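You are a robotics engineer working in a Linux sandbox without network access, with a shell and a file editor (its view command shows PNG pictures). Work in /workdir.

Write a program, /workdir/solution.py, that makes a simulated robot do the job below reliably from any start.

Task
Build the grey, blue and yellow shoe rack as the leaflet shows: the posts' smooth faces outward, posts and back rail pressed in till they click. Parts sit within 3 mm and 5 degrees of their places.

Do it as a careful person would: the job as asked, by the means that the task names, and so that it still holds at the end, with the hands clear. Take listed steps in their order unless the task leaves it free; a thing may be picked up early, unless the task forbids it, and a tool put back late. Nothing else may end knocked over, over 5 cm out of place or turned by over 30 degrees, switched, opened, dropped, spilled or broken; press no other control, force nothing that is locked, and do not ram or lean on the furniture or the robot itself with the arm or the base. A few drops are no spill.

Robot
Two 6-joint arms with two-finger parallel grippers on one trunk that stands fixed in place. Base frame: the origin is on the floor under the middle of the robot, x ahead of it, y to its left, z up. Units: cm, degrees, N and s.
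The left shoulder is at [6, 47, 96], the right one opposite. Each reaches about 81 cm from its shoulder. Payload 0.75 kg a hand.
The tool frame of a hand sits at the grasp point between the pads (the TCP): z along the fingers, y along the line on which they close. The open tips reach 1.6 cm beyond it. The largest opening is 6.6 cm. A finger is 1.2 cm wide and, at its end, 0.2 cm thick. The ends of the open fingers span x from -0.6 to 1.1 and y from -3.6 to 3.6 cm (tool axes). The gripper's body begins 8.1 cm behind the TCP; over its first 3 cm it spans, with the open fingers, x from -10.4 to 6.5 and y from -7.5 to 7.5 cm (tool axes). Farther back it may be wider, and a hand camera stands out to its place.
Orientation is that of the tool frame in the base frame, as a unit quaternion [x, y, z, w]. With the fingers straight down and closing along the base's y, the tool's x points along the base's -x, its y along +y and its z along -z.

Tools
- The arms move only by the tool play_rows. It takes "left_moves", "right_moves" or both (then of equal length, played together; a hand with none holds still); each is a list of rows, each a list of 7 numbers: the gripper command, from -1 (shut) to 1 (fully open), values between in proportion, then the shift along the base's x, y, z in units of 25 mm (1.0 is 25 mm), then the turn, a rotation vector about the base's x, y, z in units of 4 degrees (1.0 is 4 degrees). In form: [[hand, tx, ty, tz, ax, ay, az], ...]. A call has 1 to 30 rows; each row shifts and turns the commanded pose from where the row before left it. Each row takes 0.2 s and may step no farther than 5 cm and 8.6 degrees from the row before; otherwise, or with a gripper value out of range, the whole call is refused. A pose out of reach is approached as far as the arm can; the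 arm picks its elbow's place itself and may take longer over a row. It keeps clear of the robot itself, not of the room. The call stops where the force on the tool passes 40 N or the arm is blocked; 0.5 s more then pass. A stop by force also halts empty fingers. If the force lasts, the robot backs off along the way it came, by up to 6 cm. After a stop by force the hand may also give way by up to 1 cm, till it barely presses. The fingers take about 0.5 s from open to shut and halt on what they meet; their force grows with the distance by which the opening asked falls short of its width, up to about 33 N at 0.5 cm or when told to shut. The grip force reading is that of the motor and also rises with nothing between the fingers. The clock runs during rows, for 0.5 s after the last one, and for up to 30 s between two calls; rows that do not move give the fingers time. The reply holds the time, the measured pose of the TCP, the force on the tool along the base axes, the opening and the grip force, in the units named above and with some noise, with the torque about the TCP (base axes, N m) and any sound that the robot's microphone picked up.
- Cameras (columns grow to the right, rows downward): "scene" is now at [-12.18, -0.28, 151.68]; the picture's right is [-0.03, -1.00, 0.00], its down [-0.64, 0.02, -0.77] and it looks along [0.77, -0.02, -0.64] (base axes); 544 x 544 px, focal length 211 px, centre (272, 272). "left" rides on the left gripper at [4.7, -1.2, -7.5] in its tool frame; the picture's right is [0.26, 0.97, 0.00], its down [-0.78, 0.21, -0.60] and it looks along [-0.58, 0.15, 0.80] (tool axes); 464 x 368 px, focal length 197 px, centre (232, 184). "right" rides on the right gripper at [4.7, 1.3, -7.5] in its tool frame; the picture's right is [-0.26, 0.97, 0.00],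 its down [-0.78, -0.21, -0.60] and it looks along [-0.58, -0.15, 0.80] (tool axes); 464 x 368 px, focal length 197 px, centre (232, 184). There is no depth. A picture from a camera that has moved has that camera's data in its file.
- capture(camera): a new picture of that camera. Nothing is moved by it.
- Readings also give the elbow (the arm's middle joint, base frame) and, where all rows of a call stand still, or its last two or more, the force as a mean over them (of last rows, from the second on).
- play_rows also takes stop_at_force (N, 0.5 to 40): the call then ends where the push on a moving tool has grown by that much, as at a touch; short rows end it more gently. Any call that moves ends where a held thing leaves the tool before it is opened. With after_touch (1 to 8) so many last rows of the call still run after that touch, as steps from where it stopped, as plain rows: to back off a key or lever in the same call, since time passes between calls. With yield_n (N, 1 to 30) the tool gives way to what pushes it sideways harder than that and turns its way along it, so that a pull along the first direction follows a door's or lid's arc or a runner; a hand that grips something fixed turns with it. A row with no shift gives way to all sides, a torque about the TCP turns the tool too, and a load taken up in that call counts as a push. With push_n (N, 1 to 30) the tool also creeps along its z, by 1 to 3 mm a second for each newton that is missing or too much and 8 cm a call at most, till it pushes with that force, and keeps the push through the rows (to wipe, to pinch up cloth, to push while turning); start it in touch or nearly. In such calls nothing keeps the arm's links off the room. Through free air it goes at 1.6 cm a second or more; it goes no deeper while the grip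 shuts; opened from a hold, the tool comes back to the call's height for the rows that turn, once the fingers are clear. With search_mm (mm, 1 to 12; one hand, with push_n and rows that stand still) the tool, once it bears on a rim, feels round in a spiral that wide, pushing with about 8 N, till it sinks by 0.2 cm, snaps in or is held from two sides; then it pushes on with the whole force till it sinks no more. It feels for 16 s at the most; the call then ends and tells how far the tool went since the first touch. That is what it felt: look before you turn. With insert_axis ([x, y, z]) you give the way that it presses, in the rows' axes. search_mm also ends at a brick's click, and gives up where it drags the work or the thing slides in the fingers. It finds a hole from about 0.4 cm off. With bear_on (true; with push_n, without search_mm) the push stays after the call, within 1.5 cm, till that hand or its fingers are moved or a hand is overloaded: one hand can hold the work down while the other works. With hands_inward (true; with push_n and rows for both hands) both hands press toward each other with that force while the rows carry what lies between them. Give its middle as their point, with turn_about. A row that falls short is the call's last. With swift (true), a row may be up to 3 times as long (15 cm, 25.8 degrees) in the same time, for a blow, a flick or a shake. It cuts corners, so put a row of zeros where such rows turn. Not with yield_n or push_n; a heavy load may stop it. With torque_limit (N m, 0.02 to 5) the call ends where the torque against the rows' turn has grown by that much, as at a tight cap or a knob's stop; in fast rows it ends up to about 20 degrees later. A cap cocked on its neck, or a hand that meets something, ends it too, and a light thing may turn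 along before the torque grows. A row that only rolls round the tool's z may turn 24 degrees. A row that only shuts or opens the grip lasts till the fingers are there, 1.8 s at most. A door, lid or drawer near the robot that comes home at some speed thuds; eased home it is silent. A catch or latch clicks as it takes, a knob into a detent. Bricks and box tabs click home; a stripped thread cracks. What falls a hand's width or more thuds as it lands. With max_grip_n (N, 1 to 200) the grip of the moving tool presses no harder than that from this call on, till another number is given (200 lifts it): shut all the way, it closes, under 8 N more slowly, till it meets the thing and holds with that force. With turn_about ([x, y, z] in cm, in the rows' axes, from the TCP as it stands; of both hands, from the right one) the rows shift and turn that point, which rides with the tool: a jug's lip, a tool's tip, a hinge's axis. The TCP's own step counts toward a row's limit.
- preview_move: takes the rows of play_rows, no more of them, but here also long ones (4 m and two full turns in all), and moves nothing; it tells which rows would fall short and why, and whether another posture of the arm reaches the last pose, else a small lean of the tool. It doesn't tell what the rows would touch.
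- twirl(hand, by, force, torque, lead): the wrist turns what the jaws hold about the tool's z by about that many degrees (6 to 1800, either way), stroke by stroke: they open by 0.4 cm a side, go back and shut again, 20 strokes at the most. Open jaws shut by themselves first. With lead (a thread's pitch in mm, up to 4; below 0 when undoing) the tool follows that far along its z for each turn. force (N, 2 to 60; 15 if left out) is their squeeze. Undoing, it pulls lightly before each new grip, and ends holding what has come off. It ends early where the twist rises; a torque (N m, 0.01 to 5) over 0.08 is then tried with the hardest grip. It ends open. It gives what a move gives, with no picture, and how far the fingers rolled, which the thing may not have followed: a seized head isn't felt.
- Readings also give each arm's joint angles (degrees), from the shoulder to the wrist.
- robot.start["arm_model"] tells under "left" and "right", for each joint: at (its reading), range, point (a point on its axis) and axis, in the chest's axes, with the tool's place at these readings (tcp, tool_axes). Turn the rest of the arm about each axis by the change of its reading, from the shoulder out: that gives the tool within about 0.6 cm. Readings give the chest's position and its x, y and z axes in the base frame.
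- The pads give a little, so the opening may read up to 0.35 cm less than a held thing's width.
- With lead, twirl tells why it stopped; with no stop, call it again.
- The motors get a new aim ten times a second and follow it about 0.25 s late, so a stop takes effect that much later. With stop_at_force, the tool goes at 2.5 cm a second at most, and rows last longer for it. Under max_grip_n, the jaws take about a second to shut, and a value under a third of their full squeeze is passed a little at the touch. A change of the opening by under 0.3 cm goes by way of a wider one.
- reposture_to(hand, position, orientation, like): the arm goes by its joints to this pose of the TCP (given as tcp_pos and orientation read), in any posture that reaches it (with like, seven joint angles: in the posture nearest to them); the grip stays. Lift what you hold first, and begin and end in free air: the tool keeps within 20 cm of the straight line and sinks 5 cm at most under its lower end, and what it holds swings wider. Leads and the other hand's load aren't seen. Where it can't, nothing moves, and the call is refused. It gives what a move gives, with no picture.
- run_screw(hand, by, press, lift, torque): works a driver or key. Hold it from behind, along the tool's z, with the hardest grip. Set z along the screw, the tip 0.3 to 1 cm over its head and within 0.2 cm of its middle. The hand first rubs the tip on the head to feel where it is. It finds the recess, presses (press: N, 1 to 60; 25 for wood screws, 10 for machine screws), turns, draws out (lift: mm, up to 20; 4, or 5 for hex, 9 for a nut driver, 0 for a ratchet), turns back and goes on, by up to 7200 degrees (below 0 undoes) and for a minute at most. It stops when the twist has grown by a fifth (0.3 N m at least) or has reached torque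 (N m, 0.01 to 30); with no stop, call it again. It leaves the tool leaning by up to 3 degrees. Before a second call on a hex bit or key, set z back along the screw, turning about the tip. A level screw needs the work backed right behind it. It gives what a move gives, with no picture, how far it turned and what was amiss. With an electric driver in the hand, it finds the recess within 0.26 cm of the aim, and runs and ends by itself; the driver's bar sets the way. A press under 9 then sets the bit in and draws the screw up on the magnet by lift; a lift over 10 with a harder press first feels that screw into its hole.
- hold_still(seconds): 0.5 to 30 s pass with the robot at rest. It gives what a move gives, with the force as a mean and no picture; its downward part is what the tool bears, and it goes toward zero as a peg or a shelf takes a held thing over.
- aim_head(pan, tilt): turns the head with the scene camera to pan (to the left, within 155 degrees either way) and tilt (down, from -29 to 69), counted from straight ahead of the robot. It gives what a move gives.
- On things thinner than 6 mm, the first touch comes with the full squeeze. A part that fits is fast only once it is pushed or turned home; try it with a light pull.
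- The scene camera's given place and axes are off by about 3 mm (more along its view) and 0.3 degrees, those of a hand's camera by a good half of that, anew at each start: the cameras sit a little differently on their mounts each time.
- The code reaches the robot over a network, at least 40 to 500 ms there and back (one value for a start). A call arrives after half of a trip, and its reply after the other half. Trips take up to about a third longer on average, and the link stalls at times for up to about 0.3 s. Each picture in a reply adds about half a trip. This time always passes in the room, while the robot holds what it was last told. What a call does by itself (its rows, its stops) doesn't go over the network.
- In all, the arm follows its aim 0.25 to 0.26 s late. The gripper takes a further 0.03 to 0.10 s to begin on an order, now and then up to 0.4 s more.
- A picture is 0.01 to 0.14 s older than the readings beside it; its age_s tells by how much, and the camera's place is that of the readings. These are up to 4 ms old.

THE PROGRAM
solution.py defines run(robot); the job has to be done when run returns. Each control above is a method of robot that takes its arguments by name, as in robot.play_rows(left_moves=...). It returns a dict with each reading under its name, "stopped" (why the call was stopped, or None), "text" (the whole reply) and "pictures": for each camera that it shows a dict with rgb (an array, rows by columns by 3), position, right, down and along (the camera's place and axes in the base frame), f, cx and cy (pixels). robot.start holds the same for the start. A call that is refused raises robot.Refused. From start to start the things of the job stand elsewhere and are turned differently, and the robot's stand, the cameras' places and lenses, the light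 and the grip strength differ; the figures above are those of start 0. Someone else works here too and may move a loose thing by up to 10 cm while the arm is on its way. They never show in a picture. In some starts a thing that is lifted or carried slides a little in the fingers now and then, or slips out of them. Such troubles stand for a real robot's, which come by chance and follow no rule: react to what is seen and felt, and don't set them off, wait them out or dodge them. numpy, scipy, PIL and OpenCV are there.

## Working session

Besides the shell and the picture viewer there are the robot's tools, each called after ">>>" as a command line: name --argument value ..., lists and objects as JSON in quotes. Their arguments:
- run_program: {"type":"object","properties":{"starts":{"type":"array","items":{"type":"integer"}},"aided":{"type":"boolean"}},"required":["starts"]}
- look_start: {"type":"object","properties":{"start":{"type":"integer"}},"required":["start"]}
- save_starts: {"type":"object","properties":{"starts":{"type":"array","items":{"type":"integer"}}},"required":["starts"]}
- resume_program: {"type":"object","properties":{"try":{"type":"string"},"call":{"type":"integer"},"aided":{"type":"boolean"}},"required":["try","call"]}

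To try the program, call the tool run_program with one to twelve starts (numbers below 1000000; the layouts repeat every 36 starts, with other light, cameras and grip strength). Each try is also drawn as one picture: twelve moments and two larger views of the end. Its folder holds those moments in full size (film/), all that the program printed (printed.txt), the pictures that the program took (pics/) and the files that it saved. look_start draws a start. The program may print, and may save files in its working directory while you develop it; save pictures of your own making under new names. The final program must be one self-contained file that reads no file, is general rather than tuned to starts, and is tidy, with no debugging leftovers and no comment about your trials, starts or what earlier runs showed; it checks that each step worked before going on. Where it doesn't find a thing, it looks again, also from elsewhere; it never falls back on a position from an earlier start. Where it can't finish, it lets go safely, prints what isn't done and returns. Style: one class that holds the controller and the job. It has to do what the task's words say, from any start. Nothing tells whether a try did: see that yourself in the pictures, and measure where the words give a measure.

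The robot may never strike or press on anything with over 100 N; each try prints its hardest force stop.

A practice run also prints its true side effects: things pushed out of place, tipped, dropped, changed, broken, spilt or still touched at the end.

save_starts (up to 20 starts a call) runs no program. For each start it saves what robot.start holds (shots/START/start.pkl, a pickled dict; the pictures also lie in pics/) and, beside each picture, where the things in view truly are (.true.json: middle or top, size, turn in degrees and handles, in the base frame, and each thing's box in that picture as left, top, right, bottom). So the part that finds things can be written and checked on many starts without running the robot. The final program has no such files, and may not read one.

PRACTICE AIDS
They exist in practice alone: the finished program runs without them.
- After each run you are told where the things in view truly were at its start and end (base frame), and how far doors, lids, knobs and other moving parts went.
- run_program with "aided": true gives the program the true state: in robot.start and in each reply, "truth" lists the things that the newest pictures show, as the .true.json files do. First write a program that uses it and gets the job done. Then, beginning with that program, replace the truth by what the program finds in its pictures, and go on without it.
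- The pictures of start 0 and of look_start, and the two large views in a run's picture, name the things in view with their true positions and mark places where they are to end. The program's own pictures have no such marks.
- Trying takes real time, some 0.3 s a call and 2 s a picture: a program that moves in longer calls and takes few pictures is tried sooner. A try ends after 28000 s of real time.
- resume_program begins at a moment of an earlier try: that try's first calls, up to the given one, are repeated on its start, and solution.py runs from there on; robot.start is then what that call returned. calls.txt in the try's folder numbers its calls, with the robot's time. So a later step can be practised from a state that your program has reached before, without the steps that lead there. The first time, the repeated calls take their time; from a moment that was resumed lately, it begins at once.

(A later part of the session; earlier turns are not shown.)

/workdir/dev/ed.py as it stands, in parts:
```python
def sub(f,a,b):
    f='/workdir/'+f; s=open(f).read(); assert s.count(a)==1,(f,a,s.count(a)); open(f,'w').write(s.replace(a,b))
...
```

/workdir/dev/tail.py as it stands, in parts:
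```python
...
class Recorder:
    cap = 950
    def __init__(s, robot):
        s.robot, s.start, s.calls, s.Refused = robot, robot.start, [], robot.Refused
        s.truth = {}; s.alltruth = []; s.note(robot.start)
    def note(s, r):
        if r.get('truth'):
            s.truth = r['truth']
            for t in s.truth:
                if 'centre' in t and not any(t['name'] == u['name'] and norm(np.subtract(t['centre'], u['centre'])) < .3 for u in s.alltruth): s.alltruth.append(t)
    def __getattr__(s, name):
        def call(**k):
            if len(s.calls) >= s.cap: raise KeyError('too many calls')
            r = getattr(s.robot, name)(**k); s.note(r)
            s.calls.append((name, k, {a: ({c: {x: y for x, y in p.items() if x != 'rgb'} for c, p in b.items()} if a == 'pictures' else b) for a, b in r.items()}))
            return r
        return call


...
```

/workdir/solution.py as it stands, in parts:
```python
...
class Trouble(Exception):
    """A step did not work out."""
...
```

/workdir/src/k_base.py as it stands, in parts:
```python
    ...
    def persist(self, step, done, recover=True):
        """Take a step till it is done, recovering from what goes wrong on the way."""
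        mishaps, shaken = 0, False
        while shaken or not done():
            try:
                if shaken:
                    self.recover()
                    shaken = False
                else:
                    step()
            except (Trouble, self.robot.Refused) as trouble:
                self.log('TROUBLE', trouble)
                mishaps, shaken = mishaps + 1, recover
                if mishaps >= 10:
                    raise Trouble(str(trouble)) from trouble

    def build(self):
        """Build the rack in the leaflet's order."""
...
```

View /tmp/m.png

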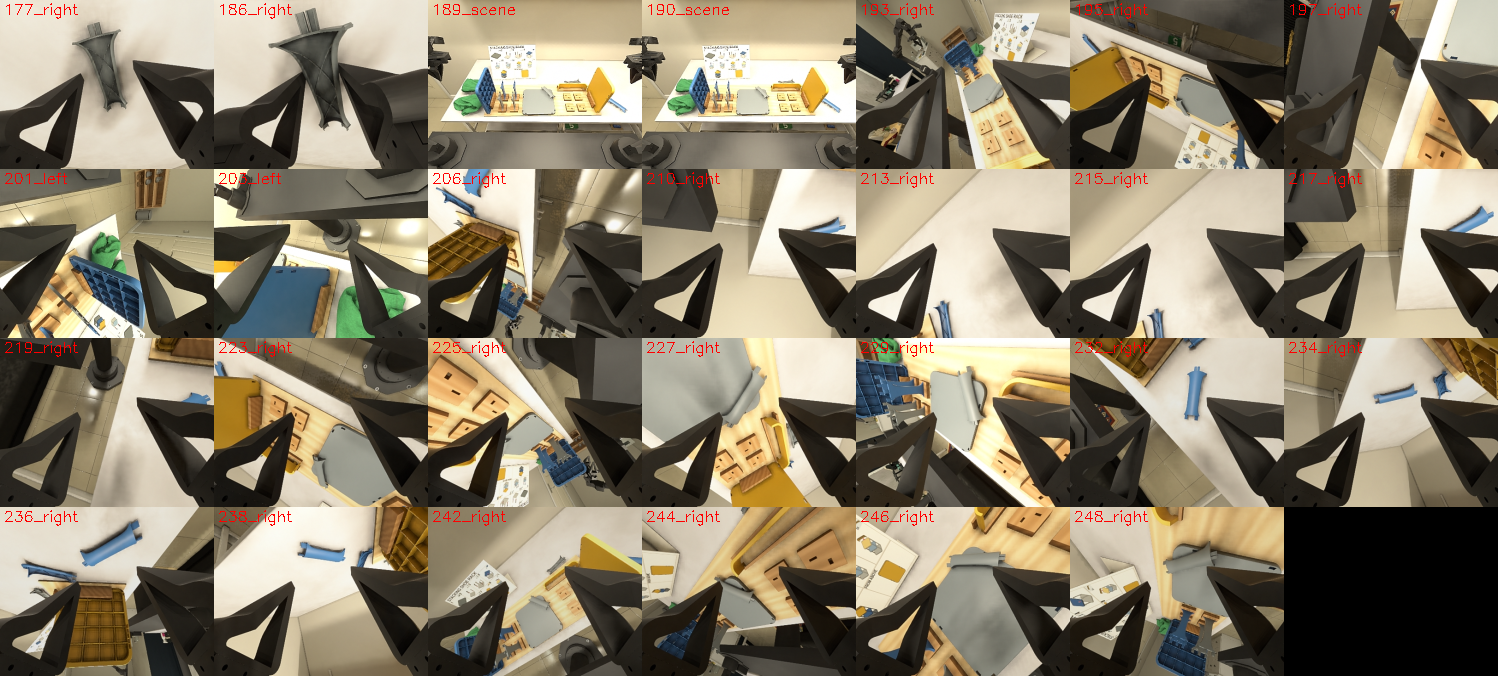

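```bash
cd /workdir && cat src/i_survey.py; sed -n 120,200p dev/tail.py
```

```text
    # ------------------------------------------------------------ the first look round

    def fit(self, views, thing, T, cov):
        """Fit a thing to several pictures at once, near a pose. Gives the pose, and how well it explains them."""
        pivot = apply(T, thing.middle)
        sights = [Rec(view=view, body=thing, T=T, expected=T, pivot=pivot) for view in views]
        levers = [lever(frame(view.T[:3, 3]), np.zeros(3), pivot) for view in views]
        own = [H @ view.doubt @ H.T + spread(0.08, 0.15) for H, view in zip(levers, views)]
        cov = np.kron(np.ones((len(views), len(views))), cov) + block_diag(*own)
        search(sights, cov, self.rng)
        refine(sights, cov)
        counts = np.array([s.count for s in sights])
        total = max(counts.sum(), 20)
        return Rec(T=sights[counts.argmax()].T, support=counts @ [s.support for s in sights] / total, sights=sights,
                   painted=sum(s.painted for s in sights) / total, holes=sum(s.holes for s in sights))

    def anchor(self, view):
        """Tie the newest picture to the board, so that it can be used later on."""
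        self.cast_screens(view)
        view.on_board, view.doubt = inv(self.board.T) @ view.T, self.doubt(view.eye, self.board, view.T[:3, 3])
        return view

    def renew(self, views):
        """Bring earlier pictures in line with what is known now."""
        for view in views:
            view.T = self.board.T @ view.on_board
            view.screens.update(self.solids(SIDES))

    def learn_grey(self, view, T):
        """Take the camera's idea of grey from the top of the grey shelf at pose T."""
        points = apply(T, [(x, y, 0) for x in range(-7, 8) for y in range(-7, 8)])
        points = points[in_sight(view, points, ['grey shelf'])]
        if len(points) > 40:
            view.eye.grey = np.median(lookup(view.rgb, pixels(view, apply(inv(view.T), points))), 0).astype(np.float32)
            view.eye.taught = True
            paint(view, view.eye.grey)

    def find_board(self, view):
        """The board is found by the two shelves that stand at its ends."""
        blue, yellow = (biggest_patch(view, colour, TABLE + 14, (20, -80), (85, 80)) for colour in ('blue', 'yellow'))
        yaw = np.degrees(np.arctan2(yellow[0] - blue[0], blue[1] - yellow[1]))
        middle = upright(*(blue + yellow)[:2] / 2, TABLE + 0.9, yaw) @ frame((4, 0, 0))
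        self.put(self.board, None, middle, spread((2.5, 2.5, 0.05), (0.05, 0.05, 3)))
        standing = [self.board, self.things['blue shelf'], self.things['yellow shelf']]
        if min(s.support for s in self.sight(view, standing)) < 0.55:
            raise Trouble('the board is not to be seen')
        for thing in standing:
            thing.known = True

    def follow_board(self, view):
        """If a picture of the head shows that the board has been pushed along, take over its new place."""
        cov, shifts = spread((2.5, 2.5, 0.03), (0.03, 0.03, 5)), product((0, -6, 6, -12, 12), (0, -6, 6, -12, 12), [0])
        stayed = self.fit([self.anchor(view)], self.board, self.board.T, cov / 100)
        best = max((self.fit([view], self.board, moved(self.board.T, shift), cov) for shift in shifts),
                   key=lambda fit: fit.support)
        self.log('board', '%.2f %.2f' % (stayed.support, best.support), *gap(self.board.T, best.T))
        if best.support > max(stayed.support + 0.12, 0.6) and norm(gap(self.board.T, best.T)[0]) > 1.2:
            self.put(self.board, None, best.T, cov / 25)

    def find_base(self, view):
        """Find the grey shelf, or the rack by its top shelf, on the board in a picture of the head."""
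        shelf, centre, bare = self.top_shelf(), self.board.T[:2, 3], not self.base.fitted
        last, on_base = self.pose(shelf), inv(self.pose(self.base)) @ self.pose(shelf)
        middle = biggest_patch(self.anchor(view), shelf.colour, self.board.T[2, 3] + THICK + on_base[2, 3],
                               centre - (19, 22), centre + (19, 22))
        if bare:
            self.learn_grey(view, frame(middle))
        view.screens = {name: solid for name, solid in view.screens.items() if self.things.get(name) not in self.rack()}
        poses = [upright(*middle, yaw)
                 for yaw in (range(0, 180, 15) if bare else yaw_of(last) + np.arange(-30, 31, 15))]
        cov = spread((1.5, 1.5, 0.03), (0.03, 0.03, 7))
        best = max((self.fit([view], shelf, T, cov) for T in poses + [last] * (not bare)), key=lambda fit: fit.support)
        self.log('base', '%.2f' % best.support)
        if best.support < (0.55 if bare else 0.45):
            raise Trouble(f'the {shelf.name} is not to be seen')
        self.rest(self.base, best.T @ inv(on_base), spread((0.4, 0.4, 0.05), (0.05, 0.05, 1.5)))
        if bare:
            self.orient_base([view])

    def oriented(self, views, shelf, T):
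        """Of the four ways that a shelf can be turned at a pose, fit the one that its holes and outline speak for."""
        self.renew(views)
        fits = [self.fit(views, shelf, T @ upright(0, 0, 0, yaw), spread((0.3, 0.3, 0.05), (0.05, 0.05, 1)))
                for yaw in (0, 90, 180, 270)]
        for fit in fits:
            fit.merit = fit.support + (fit.holes[0] + 2) / (fit.holes[1] + 5)
        self.log('orient', *['%.2f/%.2f(%d)' % (fit.support, fit.holes[0] / max(fit.holes[1], 1), fit.holes[1]) for fit in fits])
        return max(fits, key=lambda fit: fit.merit)

    def either_way_up(self, views, shelf, T):
        """Fit a shelf that may also lie upside down. Its holes go right through it; its ribs are underneath."""
        over = moved(np.eye(4), turn=(0, 180, 0), about=shelf.middle)
        fit = max((self.oriented(views, shelf, side) for side in (T, T @ over)), key=lambda fit: fit.merit)
        ribs = sum(ribs_agree(s.view, shelf, s.T)[0] for s in fit.sights)
        self.log('ribs', ribs)
        fit.T, fit.sure = fit.T @ over if ribs < 0 else fit.T, abs(ribs) > 0.5 and fit.holes[1] >= 20
        return fit

    def orient_base(self, views):
        """Tell the grey shelf's back from its other sides by the holes."""
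        T = self.oriented(views, self.base, self.pose(self.base)).T
        if norm(gap(T, self.pose(self.base))[1]) > 45:
            self.rest(self.base, T, spread((0.3, 0.3, 0.05), (0.05, 0.05, 1)))

    def view_of(self, hand, spot, near=26.0, steep=0.8):
        """A hand's picture of the table round a spot, from a new side, with the camera's pose fixed by known things."""
        points = spot + np.array([(x, y, 0) for x in (-10, 0, 10) for y in (-10, 0, 10)]) * (near / 26) ** 2
        before = unit(spot - self.pose(self.eyes[hand])[:3, 3])
        self.travel(hand, self.viewpoint(hand, points, ['grey shelf', 'board'], near, 0.7 * before, steep=steep))
        view = self.snap(hand)
        if not view.eye.taught:
            self.learn_grey(view, self.pose(self.base))
        self.sight(view, self.landmarks(view, []) + [self.board])
        return self.anchor(view)

    def overview(self):
        """Move the arms out of the head's view and find the board and the grey shelf."""
        for hand, arm in self.arms.items():
            self.slide(hand, moved(arm.T, max(111 - arm.T[2, 3], 1) * EZ), 3)
        for hand in SIDES:
            self.park(hand)
        for pan, tilt in ((0, 50), (12, 42), (-12, 58)):
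            self.take_in(self.robot.aim_head(pan=pan, tilt=tilt))
            try:
                view = self.snap('scene')
                self.find_board(view)
                self.find_base(view)
                return view
            except Trouble as trouble:
                last = trouble
        raise last

    def survey(self):
        """Find every part: in its holder, or wherever it lies."""
        views = [self.overview()]
        self.unseen = TABLE + 17
        spots = {'left': ((-4, 4), (-4, 22), (-4, -10)), 'right': ((-4, -4), (-6, -26), (-6, -26), (18, -25), (0, -54))}
        for hand in SIDES:
            views += [self.view_of(hand, apply(self.board.T, (x, y, 2))) for x, y in spots[hand]]
            self.park(hand)
        self.orient_base(views)
        missing = lambda: [thing for thing in self.things.values() if not thing.known]
        for thing in missing() + missing():
            if not thing.known:
                self.renew(views)
                T = self.pose(thing)
                fit = self.fit(self.clearest(views, thing, T, 4), thing, T, spread(0.15, 1))
                thing.known = fit.support > 0.55
                self.log('holder', thing.name, '%.2f' % fit.support)
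        for thing in sorted(missing(), key=lambda thing: thing.colour == 'grey'):
            self.find(thing, views)
        self.unseen = TABLE
        return views  # dev
        g = grips_of(thing.kind); T = s.pose(thing) @ step.tool
        s.log('take', step.hand, thing.name, g.T[step.grip][:3, 3].round(1), g.T[step.grip][:3, 2].round(1), g.width[step.grip], 'at', T[:3, 3].round(), T[:3, 2].round(1))
        try: super().take(thing, step)
        finally: s.log('  width', s.arms[step.hand].width)
    def mount(s, parts, *a): s.mark('mount', parts[0].name); s.dump(True); super().mount(parts, *a)
    def lay_shelf(s, shelf, *a): s.mark('lay', shelf.name); super().lay_shelf(shelf, *a)
    def place_base(s): s.mark('base'); super().place_base()
    def set_aside(s, t): s.mark('aside', t.name); super().set_aside(t)
    def press_in(s, part, *a): s.mark('press', part.name); super().press_in(part, *a)
    def travel(s, hand, T, *a):
        try: super().travel(hand, T, *a)
        except Trouble as e:
            if 'no way' in str(e):
                arm = s.arms[hand]; sol = s.solids([hand, arm.held and arm.held.name]); sol['keep'] = s.keep_out(); sol['table'] = boxes([(25, 120, -110, 110, 0, s.unseen)]); sol['body'] = boxes([(-40, 22, -62, 62, 0, 84), (-40, -4, -18, 18, 84, 165)])
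                for q in (arm.q, joints_for(hand, T)):
                    r = {n: room_for(hand, q[None], s.riders(hand), so)[0] for n, so in sol.items()}; s.log('   noway', links(hand, q).T[:3, 3].round(), q.round(), {n: round(float(v), 1) for n, v in r.items() if v < 2.5})
            raise
    def survey(s): super().survey(); s.errors()
    def recover(s): s.mark('recover'); super().recover()
    def snap(s, camera):
        v = super().snap(camera)
        if s.pics: os.makedirs('dbg', exist_ok=True); cv2.imwrite('dbg/%03d.png' % s.n(), v.rgb[:, :, ::-1].astype(np.uint8))
        return v
    def dump(s, quiet=False):
        pickle.dump(dict(calls=s.robot.calls, seen=s.seen, states=s.states, n0=s.n0, things={n: s.pose(t) for n, t in s.things.items()}), open('log.pkl', 'wb'))
        quiet or print('cpu %.0f s, %d calls, time %.0f' % (time.process_time() - s.t0, s.n(), s.reply['time_s']))
    def errors(s):
        tr = s.robot.alltruth; b = [t for t in tr if t['name'] == 'rack parts board']
        if not b: return
        off = np.r_[s.board.T[:2, 3] - b[0]['centre'][:2], s.board.T[2, 3] - 74.9]
        for th in s.things.values():
            if th.kind in ('corner post', 'rail') and th.known and norm(th.T[:3, 3] - HOLDERS[th.name][:3, 3]) > .5:
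                c = apply(s.pose(th), {'corner post': (-2.0, 0, 6.49), 'rail': (0, -1.85, 1.53)}[th.kind]) - off
                t = min([t for t in tr if t['name'].replace('back ', '') in th.name], key=lambda t: norm(c - t['centre']))
                s.log('ERR', th.name, '%.1f tilt %.0f/%d yaw %.0f/%d' % (norm(c - t['centre']), tilt_of(s.pose(th)), t['tilt'], yaw_of(s.pose(th)), t['yaw']))
    def keep(s, views, name='views.pkl'):
        out = [dict(rgb=v.rgb.astype(np.uint8), free=v.free > .5, eye=v.eye.name.split()[0], **{k: getattr(v, k) for k in ('T', 'f', 'centre', 'size', 'screens', 'on_board', 'doubt')}) for v in views]
        pickle.dump(dict(views=out, state=s.state(), truth=s.robot.alltruth), open(name, 'wb'))


def run(robot):
    job = Exp(robot)
    try:
        job.go()
    except Exception:
        job.log(traceback.format_exc()[-1500:]); print(traceback.format_exc().split('\n')[-2])
    job.dump()
```

```bash
cd /workdir && python3 - <<'E'
exec(open('/workdir/dev/ed.py').read())
sub('src/k_base.py', """                if mishaps >= 10:
                    raise Trouble(str(trouble)) from trouble
""", """                if mishaps >= 10:
                    raise Trouble(str(trouble)) from trouble
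                print(f'Trying again, since {trouble}.')
""")
sub('dev/tail.py','cap = 950','cap = 1300')
E
dev/mk.sh dev/x12.py && python3 -c "import ast;ast.parse(open('solution.py').read())"
```

```text
(no output)
```

>>> run_program --starts '[1070,1074,1075,1077,1080,1081,1082,1084,1085,1086,1091,1093]' --aided true

```text
start 1070: the program ran to its end; ended at 1639 s after 687 calls; force stops 0; side effects: none; picture: runs/050_start1070/film.png
truly, at the start (base frame, cm): grey rack shelf middle [57.2, -2.2, 75.7], turned -169.0 degrees; grey corner post middle [43.7, -21.1, 76.8], turned -80.0 degrees; grey corner post middle [73.0, -35.9, 75.9], turned -172.0 degrees; grey side post middle [41.3, 14.9, 83.1], turned -89.0 degrees; grey side post middle [41.1, 23.9, 83.1], turned -89.0 degrees; blue rack shelf middle [47.3, 34.2, 88.0], turned 1.0 degrees; blue corner post middle [37.0, -15.1, 76.8], turned 84.0 degrees; blue side post middle [52.3, 15.2, 83.1], turned -89.0 degrees; blue side post middle [52.1, 24.2, 83.1], turned -89.0 degrees; yellow rack shelf middle [49.2, -46.8, 88.0], turned 1.0 degrees; yellow back rail middle [63.0, -32.5, 77.9], turned -89.0 degrees; rack parts board middle [52.3, -6.2, 76.9], turned -89.0 degrees; green football shirt middle [44.6, 49.7, 77.0], its own corners (two of the hem, then the upper outer ends) [[41.1, 50.8, 74.1], [42.1, 56.6, 74.2], [40.2, 52.9, 76.3], [48.1, 49.7, 74.1]], the middle of its top edge [48.0, 56.0, 74.2], 21% lying open
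truly, at the end (base frame, cm): grey rack shelf middle [50.6, -2.0, 75.7], turned 97.0 degrees; grey corner post middle [38.7, 7.0, 83.1], turned 99.0 degrees; grey corner post middle [41.1, -13.4, 83.1], turned -172.0 degrees; grey side post middle [57.4, -13.4, 83.1], turned -84.0 degrees; grey side post middle [54.5, 10.7, 83.1], turned 97.0 degrees; blue rack shelf middle [50.6, -2.0, 90.5], turned 97.0 degrees; blue corner post middle [41.1, -13.5, 97.9], turned -175.0 degrees; blue corner post middle [38.7, 7.0, 97.9], turned 97.0 degrees; blue side post middle [57.3, -13.4, 97.9], turned -83.0 degrees; blue side post middle [54.5, 10.7, 97.9], turned 97.0 degrees; yellow rack shelf middle [50.6, -1.9, 105.3], turned 97.0 degrees; yellow back rail middle [39.5, -3.2, 107.7], turned 96.0 degrees; green football shirt middle [44.6, 49.7, 77.0], its own corners (two of the hem, then the upper outer ends) [[41.1, 50.8, 74.1], [42.1, 56.6, 74.2], [40.2, 52.9, 76.3], [48.1, 49.7, 74.1]], the middle of its top edge [48.0, 56.0, 74.2], 21% lying open
Trying again, since the grey corner post 1 has slipped out of the fingers.
Trying again, since the right hand has missed the grey corner post 2.
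The rack is built.
cpu 92 s, 687 calls, time 1639

start 1074: the program ran to its end; ended at 1152 s after 484 calls; force stops 0; side effects: none; picture: runs/050_start1074/film.png
truly, at the start (base frame, cm): grey rack shelf middle [41.2, -8.6, 75.7], turned 90.0 degrees; grey corner post middle [36.6, -30.5, 83.1], turned -89.0 degrees; grey corner post middle [36.8, -39.5, 83.1], turned -89.0 degrees; grey side post middle [36.7, 11.3, 83.1], turned -89.0 degrees; grey side post middle [36.5, 20.3, 83.1], turned -89.0 degrees; blue rack shelf middle [42.7, 30.6, 88.0], turned 1.0 degrees; blue corner post middle [42.6, -19.9, 78.5], turned 14.0 degrees; blue corner post middle [47.8, -39.2, 83.1], turned -89.0 degrees; blue side post middle [47.7, 11.6, 83.1], turned -89.0 degrees; blue side post middle [47.5, 20.6, 83.1], turned -89.0 degrees; yellow rack shelf middle [44.7, -50.4, 88.0], turned 1.0 degrees; yellow back rail middle [58.5, -36.0, 77.9], turned -89.0 degrees; rack parts board middle [47.7, -9.8, 76.9], turned -89.0 degrees
truly, at the end (base frame, cm): grey rack shelf middle [47.6, -8.2, 75.7], turned 93.0 degrees; grey corner post middle [37.3, -19.0, 83.1], turned -178.0 degrees; grey corner post middle [36.3, 1.6, 83.1], turned 93.0 degrees; grey side post middle [52.3, 4.2, 83.1], turned 93.0 degrees; grey side post middle [53.6, -20.0, 83.1], turned -88.0 degrees; blue rack shelf middle [47.6, -8.1, 90.5], turned 93.0 degrees; blue corner post middle [36.2, 1.6, 97.9], turned 92.0 degrees; blue corner post middle [37.3, -19.0, 97.9], turned -177.0 degrees; blue side post middle [52.3, 4.3, 97.9], turned 93.0 degrees; blue side post middle [53.6, -20.0, 97.9], turned -88.0 degrees; yellow rack shelf middle [47.6, -8.1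, 105.3], turned 93.0 degrees; yellow back rail middle [36.5, -8.7, 107.7], turned 93.0 degrees; green football shirt middle [39.6, 44.7, 77.0], its own corners (two of the hem, then the upper outer ends) [[36.1, 45.8, 74.1], [37.1, 51.6, 74.2], [35.2, 47.9, 76.3], [43.1, 44.7, 74.1]], the middle of its top edge [43.0, 51.0, 74.2], 21% lying open
The rack is built.
cpu 48 s, 484 calls, time 1152

start 1075: the program ran to its end; ended at 1319 s after 574 calls; force stops 0; side effects: none; picture: runs/050_start1075/film.png
truly, at the start (base frame, cm): grey rack shelf middle [39.4, -8.4, 75.7], turned 88.0 degrees; grey corner post middle [33.2, -30.7, 83.1], turned -89.0 degrees; grey corner post middle [42.0, -47.0, 83.0], turned -106.0 degrees; grey side post middle [34.6, 11.1, 83.1], turned -90.0 degrees; grey side post middle [34.7, 20.1, 83.1], turned -90.0 degrees; blue rack shelf middle [41.3, 30.2, 88.0], turned 0.0 degrees; blue corner post middle [34.4, -25.4, 78.5], turned 40.0 degrees; blue side post middle [45.6, 11.0, 83.1], turned -90.0 degrees; blue side post middle [45.7, 20.0, 83.1], turned -90.0 degrees; yellow rack shelf middle [40.6, -50.8, 88.0], turned 0.0 degrees; yellow back rail middle [69.7, -29.8, 77.0], turned 91.0 degrees; rack parts board middle [45.0, -10.3, 76.9], turned -90.0 degrees; green football shirt middle [39.6, 44.7, 77.0], its own corners (two of the hem, then the upper outer ends) [[36.1, 45.8, 74.1], [37.1, 51.6, 74.2], [35.2, 47.9, 76.3], [43.1, 44.7, 74.1]], the middle of its top edge [43.0, 51.0, 74.2], 21% lying open
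truly, at the end (base frame, cm): grey rack shelf middle [44.0, -7.7, 75.7], turned 87.0 degrees; grey corner post middle [32.7, -17.4, 83.1], turned 177.0 degrees; grey corner post middle [33.8, 3.1, 83.1], turned 88.0 degrees; grey side post middle [50.1, 4.1, 83.1], turned 87.0 degrees; grey side post middle [48.8, -20.1, 83.1], turned -94.0 degrees; blue rack shelf middle [44.1, -7.7, 90.5], turned 87.0 degrees; blue corner post middle [32.8, -17.5, 97.9], turned 174.0 degrees; blue corner post middle [33.8, 3.1, 97.9], turned 84.0 degrees; blue side post middle [48.8, -20.1, 97.9], turned -93.0 degrees; blue side post middle [50.1, 4.1, 97.9], turned 87.0 degrees; yellow rack shelf middle [44.1, -7.7, 105.3], turned 87.0 degrees; yellow back rail middle [33.0, -7.1, 107.7], turned 87.0 degrees; green football shirt middle [39.6, 44.7, 77.0], its own corners (two of the hem, then the upper outer ends) [[36.1, 45.8, 74.1], [37.1, 51.6, 74.2], [35.2, 47.9, 76.3], [43.1, 44.7, 74.1]], the middle of its top edge [43.0, 51.0, 74.2], 21% lying open
Trying again, since the right hand has missed the grey corner post 2.
Trying again, since the grey corner post 2 has been moved.
The rack is built.
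cpu 74 s, 574 calls, time 1319

start 1077: the program ran to its end; ended at 1391 s after 592 calls; force stops 0; side effects: none; picture: runs/050_start1077/film.png
truly, at the start (base frame, cm): grey rack shelf middle [48.5, 9.2, 75.7], turned -91.0 degrees; grey corner post middle [36.1, -11.1, 83.1], turned -91.0 degrees; grey corner post middle [35.9, -20.1, 83.1], turned -91.0 degrees; grey side post middle [37.8, 30.7, 83.1], turned -91.0 degrees; grey side post middle [38.0, 39.7, 83.1], turned -91.0 degrees; blue rack shelf middle [44.6, 49.7, 88.0], turned -1.0 degrees; blue corner post middle [47.1, -11.3, 83.1], turned -91.0 degrees; blue corner post middle [46.9, -20.3, 83.1], turned -91.0 degrees; blue side post middle [48.8, 30.5, 83.1], turned -91.0 degrees; blue side post middle [49.0, 39.5, 83.1], turned -91.0 degrees; yellow rack shelf middle [43.3, -31.3, 88.0], turned -1.0 degrees; yellow back rail middle [64.2, -22.5, 77.9], turned 99.0 degrees; rack parts board middle [48.0, 9.2, 76.9], turned -91.0 degrees
truly, at the end (base frame, cm): grey rack shelf middle [46.4, 7.9, 75.7], turned 91.0 degrees; grey corner post middle [35.8, -2.5, 83.1], turned 178.0 degrees; grey corner post middle [35.5, 18.1, 83.1], turned 92.0 degrees; grey side post middle [52.0, -4.1, 83.1], turned -90.0 degrees; grey side post middle [51.7, 20.1, 83.1], turned 91.0 degrees; blue rack shelf middle [46.4, 7.9, 90.5], turned 91.0 degrees; blue corner post middle [35.7, -2.5, 97.9], turned -179.0 degrees; blue corner post middle [35.5, 18.1, 97.9], turned 89.0 degrees; blue side post middle [51.7, 20.1, 97.9], turned 91.0 degrees; blue side post middle [52.0, -4.1, 97.9], turned -89.0 degrees; yellow rack shelf middle [46.4, 8.0, 105.3], turned 91.0 degrees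; yellow back rail middle [35.2, 7.9, 107.7], turned 90.0 degrees
Trying again, since the left hand has missed the grey corner post 1.
Trying again, since the blue corner post 2 has rolled in the fingers.
Trying again, since the yellow rail has been moved.
The rack is built.
cpu 73 s, 592 calls, time 1390

start 1080: the program ran to its end; ended at 1746 s after 675 calls; force stops 0; side effects: none; picture: runs/050_start1080/film.png
truly, at the start (base frame, cm): grey rack shelf middle [47.4, 1.4, 75.7], turned -99.0 degrees; grey corner post middle [44.3, -15.8, 76.8], turned -80.0 degrees; grey corner post middle [41.3, -31.1, 83.1], turned -90.0 degrees; grey side post middle [42.4, 19.7, 83.1], turned -90.0 degrees; grey side post middle [42.4, 28.7, 83.1], turned -90.0 degrees; blue rack shelf middle [48.8, 38.8, 88.0], turned 0.0 degrees; blue corner post middle [63.0, -13.9, 75.5], turned 119.0 degrees; blue corner post middle [52.3, -31.1, 83.1], turned -90.0 degrees; blue side post middle [53.4, 19.7, 83.1], turned -90.0 degrees; blue side post middle [53.4, 28.7, 83.1], turned -90.0 degrees; yellow rack shelf middle [48.9, -42.2, 88.0], turned 0.0 degrees; yellow back rail middle [49.0, -53.1, 77.0], turned -6.0 degrees; rack parts board middle [52.9, -1.6, 76.9], turned -90.0 degrees
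truly, at the end (base frame, cm): grey rack shelf middle [48.7, 1.6, 75.7], turned 92.0 degrees; grey corner post middle [37.5, 11.4, 83.1], turned 92.0 degrees; grey corner post middle [38.4, -9.2, 83.1], turned -176.0 degrees; grey side post middle [53.6, 13.9, 83.1], turned 93.0 degrees; blue rack shelf middle [48.8, 1.6, 90.5], turned 92.0 degrees; blue corner post middle [38.5, -9.2, 97.9], turned -180.0 degrees; blue corner post middle [37.5, 11.4, 97.9], turned 91.0 degrees; blue side post middle [54.7, -10.3, 97.9], turned -87.0 degrees; blue side post middle [53.7, 13.9, 97.9], turned 93.0 degrees; yellow rack shelf middle [48.8, 1.6, 105.3], turned 92.0 degrees; yellow back rail middle [37.7, 1.2, 107.7], turned 93.0 degrees
Trying again, since the right hand has missed the blue corner post 1.
Trying again, since the blue shelf has slipped out of the fingers.
Trying again, since the blue shelf has fallen and may be the wrong way round.
The rack is built.
cpu 100 s, 675 calls, time 1746

start 1081: the program ran to its end; ended at 1375 s after 550 calls; force stops 0; side effects: none; picture: runs/050_start1081/film.png
truly, at the start (base frame, cm): grey rack shelf middle [47.5, 8.0, 75.7], turned 91.0 degrees; grey corner post middle [39.0, -17.5, 83.1], turned -89.0 degrees; grey corner post middle [39.0, -33.0, 76.8], turned 95.0 degrees; grey side post middle [40.0, 24.4, 83.1], turned -90.0 degrees; grey side post middle [40.0, 33.4, 83.1], turned -90.0 degrees; blue rack shelf middle [46.5, 43.5, 88.0], turned 0.0 degrees; blue corner post middle [40.1, -12.2, 76.8], turned 101.0 degrees; blue corner post middle [49.9, -26.4, 83.1], turned -90.0 degrees; blue side post middle [51.0, 24.4, 83.1], turned -90.0 degrees; blue side post middle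 [51.0, 33.4, 83.1], turned -90.0 degrees; yellow rack shelf middle [46.5, -37.5, 88.0], turned 0.0 degrees; yellow back rail middle [74.0, -18.6, 77.0], turned 84.0 degrees; rack parts board middle [50.5, 3.0, 76.9], turned -90.0 degrees
truly, at the end (base frame, cm): grey rack shelf middle [49.5, 1.8, 75.7], turned 95.0 degrees; grey corner post middle [39.6, -9.4, 83.1], turned -175.0 degrees; grey corner post middle [37.9, 11.1, 83.1], turned 97.0 degrees; grey side post middle [53.8, 14.3, 83.1], turned 95.0 degrees; blue rack shelf middle [49.5, 1.7, 90.5], turned 95.0 degrees; blue corner post middle [39.7, -9.4, 97.9], turned -175.0 degrees; blue corner post middle [37.9, 11.0, 97.9], turned 94.0 degrees; blue side post middle [53.9, 14.3, 97.9], turned 96.0 degrees; blue side post middle [56.0, -9.9, 97.9], turned -86.0 degrees; yellow rack shelf middle [49.6, 1.7, 105.3], turned 95.0 degrees; yellow back rail middle [38.5, 0.7, 107.7], turned 95.0 degrees
The rack is built.
cpu 62 s, 550 calls, time 1375

start 1082: the program ran to its end; ended at 1609 s after 679 calls; force stops 0; side effects: none; picture: runs/050_start1082/film.png
truly, at the start (base frame, cm): grey rack shelf middle [50.6, -4.5, 75.7], turned -91.0 degrees; grey corner post middle [38.1, -24.7, 83.1], turned -91.0 degrees; grey side post middle [40.1, 17.1, 83.1], turned -91.0 degrees; grey side post middle [40.2, 26.1, 83.1], turned -91.0 degrees; blue rack shelf middle [47.0, 36.0, 88.0], turned -1.0 degrees; blue corner post middle [49.1, -24.9, 83.1], turned -91.0 degrees; blue corner post middle [38.2, -40.6, 76.8], turned 97.0 degrees; blue side post middle [51.1, 16.8, 83.1], turned -91.0 degrees; blue side post middle [51.2, 25.8, 83.1], turned -91.0 degrees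; yellow rack shelf middle [45.3, -44.9, 88.0], turned -1.0 degrees; yellow back rail middle [59.7, -31.2, 77.9], turned -91.0 degrees; rack parts board middle [50.1, -4.5, 76.9], turned -91.0 degrees
truly, at the end (base frame, cm): grey rack shelf middle [49.7, -1.6, 75.7], turned 94.0 degrees; grey corner post middle [39.7, -12.7, 83.1], turned -175.0 degrees; grey corner post middle [38.2, 7.9, 83.1], turned 96.0 degrees; grey side post middle [54.2, 10.9, 83.1], turned 94.0 degrees; blue rack shelf middle [49.7, -1.6, 90.5], turned 94.0 degrees; blue corner post middle [39.8, -12.7, 97.9], turned -177.0 degrees; blue corner post middle [38.2, 7.8, 97.9], turned 95.0 degrees; blue side post middle [56.0, -13.3, 97.9], turned -85.0 degrees; blue side post middle [54.2, 10.9, 97.9], turned 95.0 degrees; yellow rack shelf middle [49.7, -1.6, 105.3], turned 94.0 degrees; yellow back rail middle [38.6, -2.4, 107.7], turned 95.0 degrees; green football shirt middle [44.6, 49.7, 77.0], its own corners (two of the hem, then the upper outer ends) [[41.1, 50.8, 74.1], [42.1, 56.6, 74.2], [40.2, 52.9, 76.3], [48.1, 49.7, 74.1]], the middle of its top edge [47.9, 56.1, 74.2], 21% lying open
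Trying again, since the grey corner post 2 has slipped out of the fingers.
Trying again, since the grey corner post 2 has shifted in the fingers.
The rack is built.
cpu 86 s, 679 calls, time 1609

start 1084: the program ran to its end; ended at 1845 s after 765 calls; force stops 0; side effects: none; picture: runs/050_start1084/film.png
truly, at the start (base frame, cm): grey rack shelf middle [52.6, 6.0, 75.7], turned -86.0 degrees; grey corner post middle [41.1, -11.3, 76.8], turned -84.0 degrees; grey corner post middle [38.9, -25.6, 83.1], turned -91.0 degrees; grey side post middle [41.1, 25.2, 83.1], turned -91.0 degrees; grey side post middle [41.3, 34.2, 83.1], turned -91.0 degrees; blue rack shelf middle [48.0, 44.1, 88.0], turned -1.0 degrees; blue corner post middle [50.1, -16.9, 83.1], turned -91.0 degrees; blue corner post middle [40.3, -19.4, 78.5], turned 36.0 degrees; blue side post middle [52.1, 24.9, 83.1], turned -91.0 degrees; blue side post middle [52.3, 33.9, 83.1], turned -91.0 degrees; yellow rack shelf middle [46.2, -36.8, 88.0], turned -1.0 degrees; yellow back rail middle [60.7, -23.2, 77.9], turned -91.0 degrees; rack parts board middle [51.1, 3.6, 76.9], turned -91.0 degrees; green football shirt middle [44.6, 59.7, 77.0], its own corners (two of the hem, then the upper outer ends) [[41.1, 60.8, 74.1], [42.1, 66.6, 74.2], [40.2, 62.9, 76.3], [48.1, 59.7, 74.1]], the middle of its top edge [48.0, 66.0, 74.2], 21% lying open; green football shirt middle [64.4, 64.3, 77.0], its own corners (two of the hem, then the upper outer ends) [[67.9, 63.2, 74.1], [66.9, 57.4, 74.2], [68.8, 61.1, 76.3], [60.9, 64.3, 74.1]], the middle of its top edge [61.0, 58.0, 74.2], 21% lying open
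truly, at the end (base frame, cm): grey rack shelf middle [48.8, 1.8, 75.7], turned 92.0 degrees; grey corner post middle [37.7, 11.8, 83.1], turned 92.0 degrees; grey corner post middle [38.3, -8.8, 83.1], turned -178.0 degrees; grey side post middle [53.8, 14.1, 83.1], turned 92.0 degrees; grey side post middle [54.6, -10.1, 83.1], turned -89.0 degrees; blue rack shelf middle [48.8, 1.8, 90.5], turned 92.0 degrees; blue corner post middle [38.3, -8.9, 97.9], turned 179.0 degrees; blue corner post middle [37.7, 11.7, 97.9], turned 90.0 degrees; blue side post middle [53.8, 14.1, 97.9], turned 92.0 degrees; blue side post middle [54.5, -10.2, 97.9], turned -89.0 degrees; yellow rack shelf middle [48.8, 1.8, 105.3], turned 91.0 degrees; yellow back rail middle [37.6, 1.5, 107.7], turned 91.0 degrees
Trying again, since the right hand has missed the yellow rail.
Trying again, since the right hand has missed the yellow rail.
The rack is built.
cpu 77 s, 765 calls, time 1845

start 1085: the program ran to its end; ended at 1645 s after 645 calls; force stops 0; side effects: none; picture: runs/050_start1085/film.png
truly, at the start (base frame, cm): grey rack shelf middle [45.5, 4.9, 75.7], turned -85.0 degrees; grey corner post middle [33.9, -17.4, 83.1], turned -90.0 degrees; grey corner post middle [33.9, -26.4, 83.1], turned -90.0 degrees; grey side post middle [35.0, 24.4, 83.1], turned -90.0 degrees; grey side post middle [35.0, 33.4, 83.1], turned -90.0 degrees; blue rack shelf middle [41.5, 43.5, 88.0], turned 0.0 degrees; blue corner post middle [44.9, -17.4, 83.1], turned -90.0 degrees; blue corner post middle [43.9, -33.3, 82.9], turned -128.0 degrees; blue side post middle [46.0, 24.4, 83.1], turned -90.0 degrees; blue side post middle [46.0, 33.4, 83.1],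 turned -90.0 degrees; yellow rack shelf middle [41.5, -37.5, 88.0], turned 0.0 degrees; yellow back rail middle [61.7, -30.2, 76.7], turned 89.0 degrees; rack parts board middle [45.5, 3.0, 76.9], turned -90.0 degrees; shoe rack leaflet middle [78.3, 28.9, 87.3], turned -90.0 degrees; green football shirt middle [39.6, 59.7, 77.0], its own corners (two of the hem, then the upper outer ends) [[36.1, 60.8, 74.1], [37.1, 66.6, 74.2], [35.2, 62.9, 76.3], [43.1, 59.7, 74.1]], the middle of its top edge [43.0, 66.0, 74.2], 21% lying open
truly, at the end (base frame, cm): grey rack shelf middle [48.6, 4.7, 75.7], turned 71.0 degrees; grey corner post middle [35.0, -1.5, 83.1], turned 161.0 degrees; grey corner post middle [41.8, 17.9, 83.1], turned 71.0 degrees; grey side post middle [49.7, -8.5, 83.1], turned -110.0 degrees; blue rack shelf middle [48.6, 4.7, 90.5], turned 71.0 degrees; blue corner post middle [35.0, -1.4, 97.9], turned 161.0 degrees; blue corner post middle [41.9, 18.0, 97.9], turned 73.0 degrees; blue side post middle [49.7, -8.5, 97.9], turned -110.0 degrees; blue side post middle [57.8, 14.4, 97.9], turned 71.0 degrees; yellow rack shelf middle [52.1, 3.6, 97.8], turned 67.0 degrees; yellow back rail middle [57.0, 13.3, 95.4], turned 163.0 degrees
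Trying again, since the grey corner post 2 has shifted in the fingers.
Trying again, since the grey shelf has been moved.
Trying again, since the yellow shelf is not to be seen.
Trying again, since the left arm was stopped: row 4 (row 4: joint 3 at its end (1 is at the shoulder); short by 1.0 cm and 4.0 degrees).
Trying again, since the left arm was stopped: row 3 (row 3: joint 3 at its end (1 is at the shoulder); short by 2.1 cm and 8.0 degrees).
Trying again, since the left arm was stopped: row 2 (row 2: joint 3, 5 at its end (1 is at the shoulder); short by 1.1 cm and 4.0 degrees).
Trying again, since the left arm was stopped: row 1 (row 1: joint 3, 5 at its end (1 is at the shoulder); short by 0.5 cm and 2.0 degrees).
Trying again, since the left arm was stopped: row 1 (row 1: joint 3, 5 at its end (1 is at the shoulder); short by 0.5 cm and 2.0 degrees).
Trying again, since the left arm was stopped: row 1 (row 1: joint 3, 5 at its end (1 is at the shoulder); short by 0.6 cm and 2.0 degrees).
Trying again, since the left arm was stopped: row 1 (row 1: joint 3, 5 at its end (1 is at the shoulder); short by 0.6 cm and 2.0 degrees).
Not finished, since the left arm was stopped: row 1 (row 1: joint 3, 5 at its end (1 is at the shoulder); short by 0.6 cm and 2.0 degrees). Not in place: yellow rail.
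cpu 75 s, 645 calls, time 1644

start 1086: the program ran to its end; ended at 1486 s after 641 calls; force stops 1, the hardest at 49 N; side effects: none; picture: runs/050_start1086/film.png
truly, at the start (base frame, cm): grey rack shelf middle [45.9, 12.2, 75.7], turned -166.0 degrees; grey corner post middle [37.0, -11.2, 83.1], turned -86.0 degrees; grey corner post middle [37.7, -20.2, 83.1], turned -86.0 degrees; grey side post middle [35.2, 30.6, 83.1], turned -86.0 degrees; grey side post middle [34.6, 39.5, 83.1], turned -86.0 degrees; blue rack shelf middle [40.4, 50.1, 88.0], turned 4.0 degrees; blue corner post middle [48.0, -10.5, 83.1], turned -86.0 degrees; blue corner post middle [51.1, -16.6, 78.5], turned -42.0 degrees; blue side post middle [46.2, 31.3, 83.1], turned -86.0 degrees; blue side post middle [45.6, 40.3, 83.1], turned -86.0 degrees; yellow rack shelf middle [46.0, -30.7, 88.0], turned 4.0 degrees; yellow back rail middle [59.1, -15.8, 77.9], turned -86.0 degrees; rack parts board middle [47.2, 10.0, 76.9], turned -86.0 degrees
truly, at the end (base frame, cm): grey rack shelf middle [46.1, 8.6, 75.7], turned 94.0 degrees; grey corner post middle [36.1, -2.5, 83.1], turned -176.0 degrees; grey corner post middle [34.6, 18.1, 83.1], turned 95.0 degrees; grey side post middle [52.3, -3.1, 83.1], turned -86.0 degrees; grey side post middle [50.6, 21.0, 83.1], turned 95.0 degrees; blue rack shelf middle [46.1, 8.6, 90.5], turned 94.0 degrees; blue corner post middle [36.1, -2.5, 97.9], turned -178.0 degrees; blue corner post middle [34.5, 18.0, 97.9], turned 92.0 degrees; blue side post middle [50.6, 21.0, 97.9], turned 94.0 degrees; blue side post middle [52.3, -3.1, 97.9], turned -86.0 degrees; yellow rack shelf middle [46.1, 8.6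, 105.3], turned 94.0 degrees; yellow back rail middle [34.9, 7.8, 107.7], turned 94.0 degrees
Trying again, since the right hand has missed the yellow rail.
The rack is built.
cpu 69 s, 641 calls, time 1486

start 1091: the program ran to its end; ended at 650 s after 191 calls; force stops 0; side effects: none; picture: runs/050_start1091/film.png
truly, at the start (base frame, cm): grey rack shelf middle [57.9, 15.5, 75.7], turned -177.0 degrees; grey corner post middle [42.6, 3.0, 75.1], turned -170.0 degrees; grey corner post middle [43.9, -26.2, 82.9], turned -126.0 degrees; grey side post middle [40.4, 31.2, 83.1], turned -90.0 degrees; grey side post middle [40.3, 40.2, 83.1], turned -90.0 degrees; blue rack shelf middle [46.7, 50.4, 88.0], turned 0.0 degrees; blue corner post middle [50.6, -10.5, 83.1], turned -90.0 degrees; blue corner post middle [50.6, -19.5, 83.1], turned -90.0 degrees; blue side post middle [51.4, 31.3, 83.1], turned -90.0 degrees; blue side post middle [51.3, 40.3, 83.1], turned -90.0 degrees; yellow rack shelf middle [47.3, -30.6, 88.0], turned 0.0 degrees; yellow back rail middle [72.2, -21.5, 76.2], turned -100.0 degrees; green football shirt middle [44.6, 64.7, 77.0], its own corners (two of the hem, then the upper outer ends) [[41.1, 65.8, 74.1], [42.1, 71.6, 74.2], [40.2, 67.9, 76.3], [48.1, 64.7, 74.1]], the middle of its top edge [48.0, 71.0, 74.2], 21% lying open; rack parts board middle [51.0, 9.9, 76.9], turned -90.0 degrees
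truly, at the end (base frame, cm): grey rack shelf middle [48.2, 9.2, 75.7], turned 90.0 degrees; grey corner post middle [37.4, -1.0, 83.1], turned 179.0 degrees; grey corner post middle [57.7, -24.6, 78.2], turned -63.0 degrees; grey side post middle [40.4, 31.2, 83.1], turned -90.0 degrees; grey side post middle [40.3, 40.2, 83.1], turned -90.0 degrees; blue rack shelf middle [46.7, 50.4, 88.0], turned 0.0 degrees; blue corner post middle [50.6, -10.5, 83.1], turned -90.0 degrees; blue corner post middle [50.6, -19.4, 83.1], turned -90.0 degrees; blue side post middle [51.4, 31.3, 83.1], turned -90.0 degrees; blue side post middle [51.3, 40.3, 83.1], turned -90.0 degrees; yellow rack shelf middle [47.3, -30.6, 88.0], turned 0.0 degrees; yellow back rail middle [72.2, -21.5, 76.2], turned -100.0 degrees
Trying again, since the grey corner post 1 has slipped out of the fingers.
Trying again, since the grey corner post 2 has slipped out of the fingers.
Trying again, since the grey corner post 2 lies where no hand can move it.
Trying again, since the grey corner post 2 lies where no hand can move it.
Trying again, since the grey corner post 2 lies where no hand can move it.
Trying again, since the grey corner post 2 lies where no hand can move it.
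Trying again, since the grey corner post 2 lies where no hand can move it.
Trying again, since the grey corner post 2 lies where no hand can move it.
Trying again, since the grey corner post 2 lies where no hand can move it.
Trying again, since the grey corner post 2 lies where no hand can move it.
Not finished, since the grey corner post 2 lies where no hand can move it. Not in place: grey corner post 2, blue corner post 1, blue corner post 2, grey side post 1, grey side post 2, blue side post 1, blue side post 2, blue shelf, yellow shelf, yellow rail.
cpu 220 s, 191 calls, time 510

start 1093: the program ran to its end; ended at 1591 s after 587 calls; force stops 0; side effects: none; picture: runs/050_start1093/film.png
truly, at the start (base frame, cm): grey rack shelf middle [39.4, -11.7, 75.7], turned -91.0 degrees; grey corner post middle [32.9, -29.5, 83.1], turned -90.0 degrees; grey corner post middle [32.8, -38.5, 83.1], turned -90.0 degrees; grey side post middle [34.2, 12.3, 83.1], turned -90.0 degrees; grey side post middle [34.3, 21.3, 83.1], turned -90.0 degrees; blue rack shelf middle [40.9, 31.4, 88.0], turned 0.0 degrees; blue corner post middle [43.9, -29.6, 83.1], turned -90.0 degrees; blue corner post middle [43.8, -38.6, 83.1], turned -90.0 degrees; blue side post middle [45.2, 12.2, 83.1], turned -90.0 degrees; blue side post middle [45.3, 21.2, 83.1], turned -90.0 degrees; yellow rack shelf middle [40.3, -49.6, 88.0], turned 0.0 degrees; yellow back rail middle [65.2, -39.3, 75.8], turned -95.0 degrees; rack parts board middle [44.6, -9.1, 76.9], turned -90.0 degrees; green football shirt middle [39.6, 44.7, 77.0], its own corners (two of the hem, then the upper outer ends) [[36.1, 45.8, 74.1], [37.1, 51.6, 74.2], [35.2, 47.9, 76.3], [43.1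, 44.7, 74.1]], the middle of its top edge [43.0, 51.1, 74.2], 21% lying open
truly, at the end (base frame, cm): grey rack shelf middle [41.5, -6.8, 75.7], turned 91.0 degrees; grey corner post middle [30.9, -17.3, 83.1], turned -178.0 degrees; grey corner post middle [30.5, 3.2, 83.1], turned 91.0 degrees; grey side post middle [46.7, 5.4, 83.1], turned 91.0 degrees; blue rack shelf middle [41.5, -6.8, 90.5], turned 91.0 degrees; blue corner post middle [30.9, -17.3, 97.9], turned -179.0 degrees; blue corner post middle [30.5, 3.3, 97.9], turned 91.0 degrees; blue side post middle [47.1, -18.9, 97.9], turned -89.0 degrees; blue side post middle [46.6, 5.4, 97.9], turned 91.0 degrees; yellow rack shelf middle [41.5, -6.9, 105.3], turned 91.0 degrees; yellow back rail middle [30.3, -7.1, 107.7], turned 91.0 degrees; green football shirt middle [39.6, 44.7, 77.0], its own corners (two of the hem, then the upper outer ends) [[36.1, 45.8, 74.1], [37.1, 51.6, 74.2], [35.2, 47.9, 76.3], [43.1, 44.7, 74.1]], the middle of its top edge [43.0, 51.1, 74.2], 21% lying open
Trying again, since the grey shelf has been moved.
Trying again, since the yellow rail does not reach its place in this grip.
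The rack is built.
cpu 60 s, 587 calls, time 1590
```

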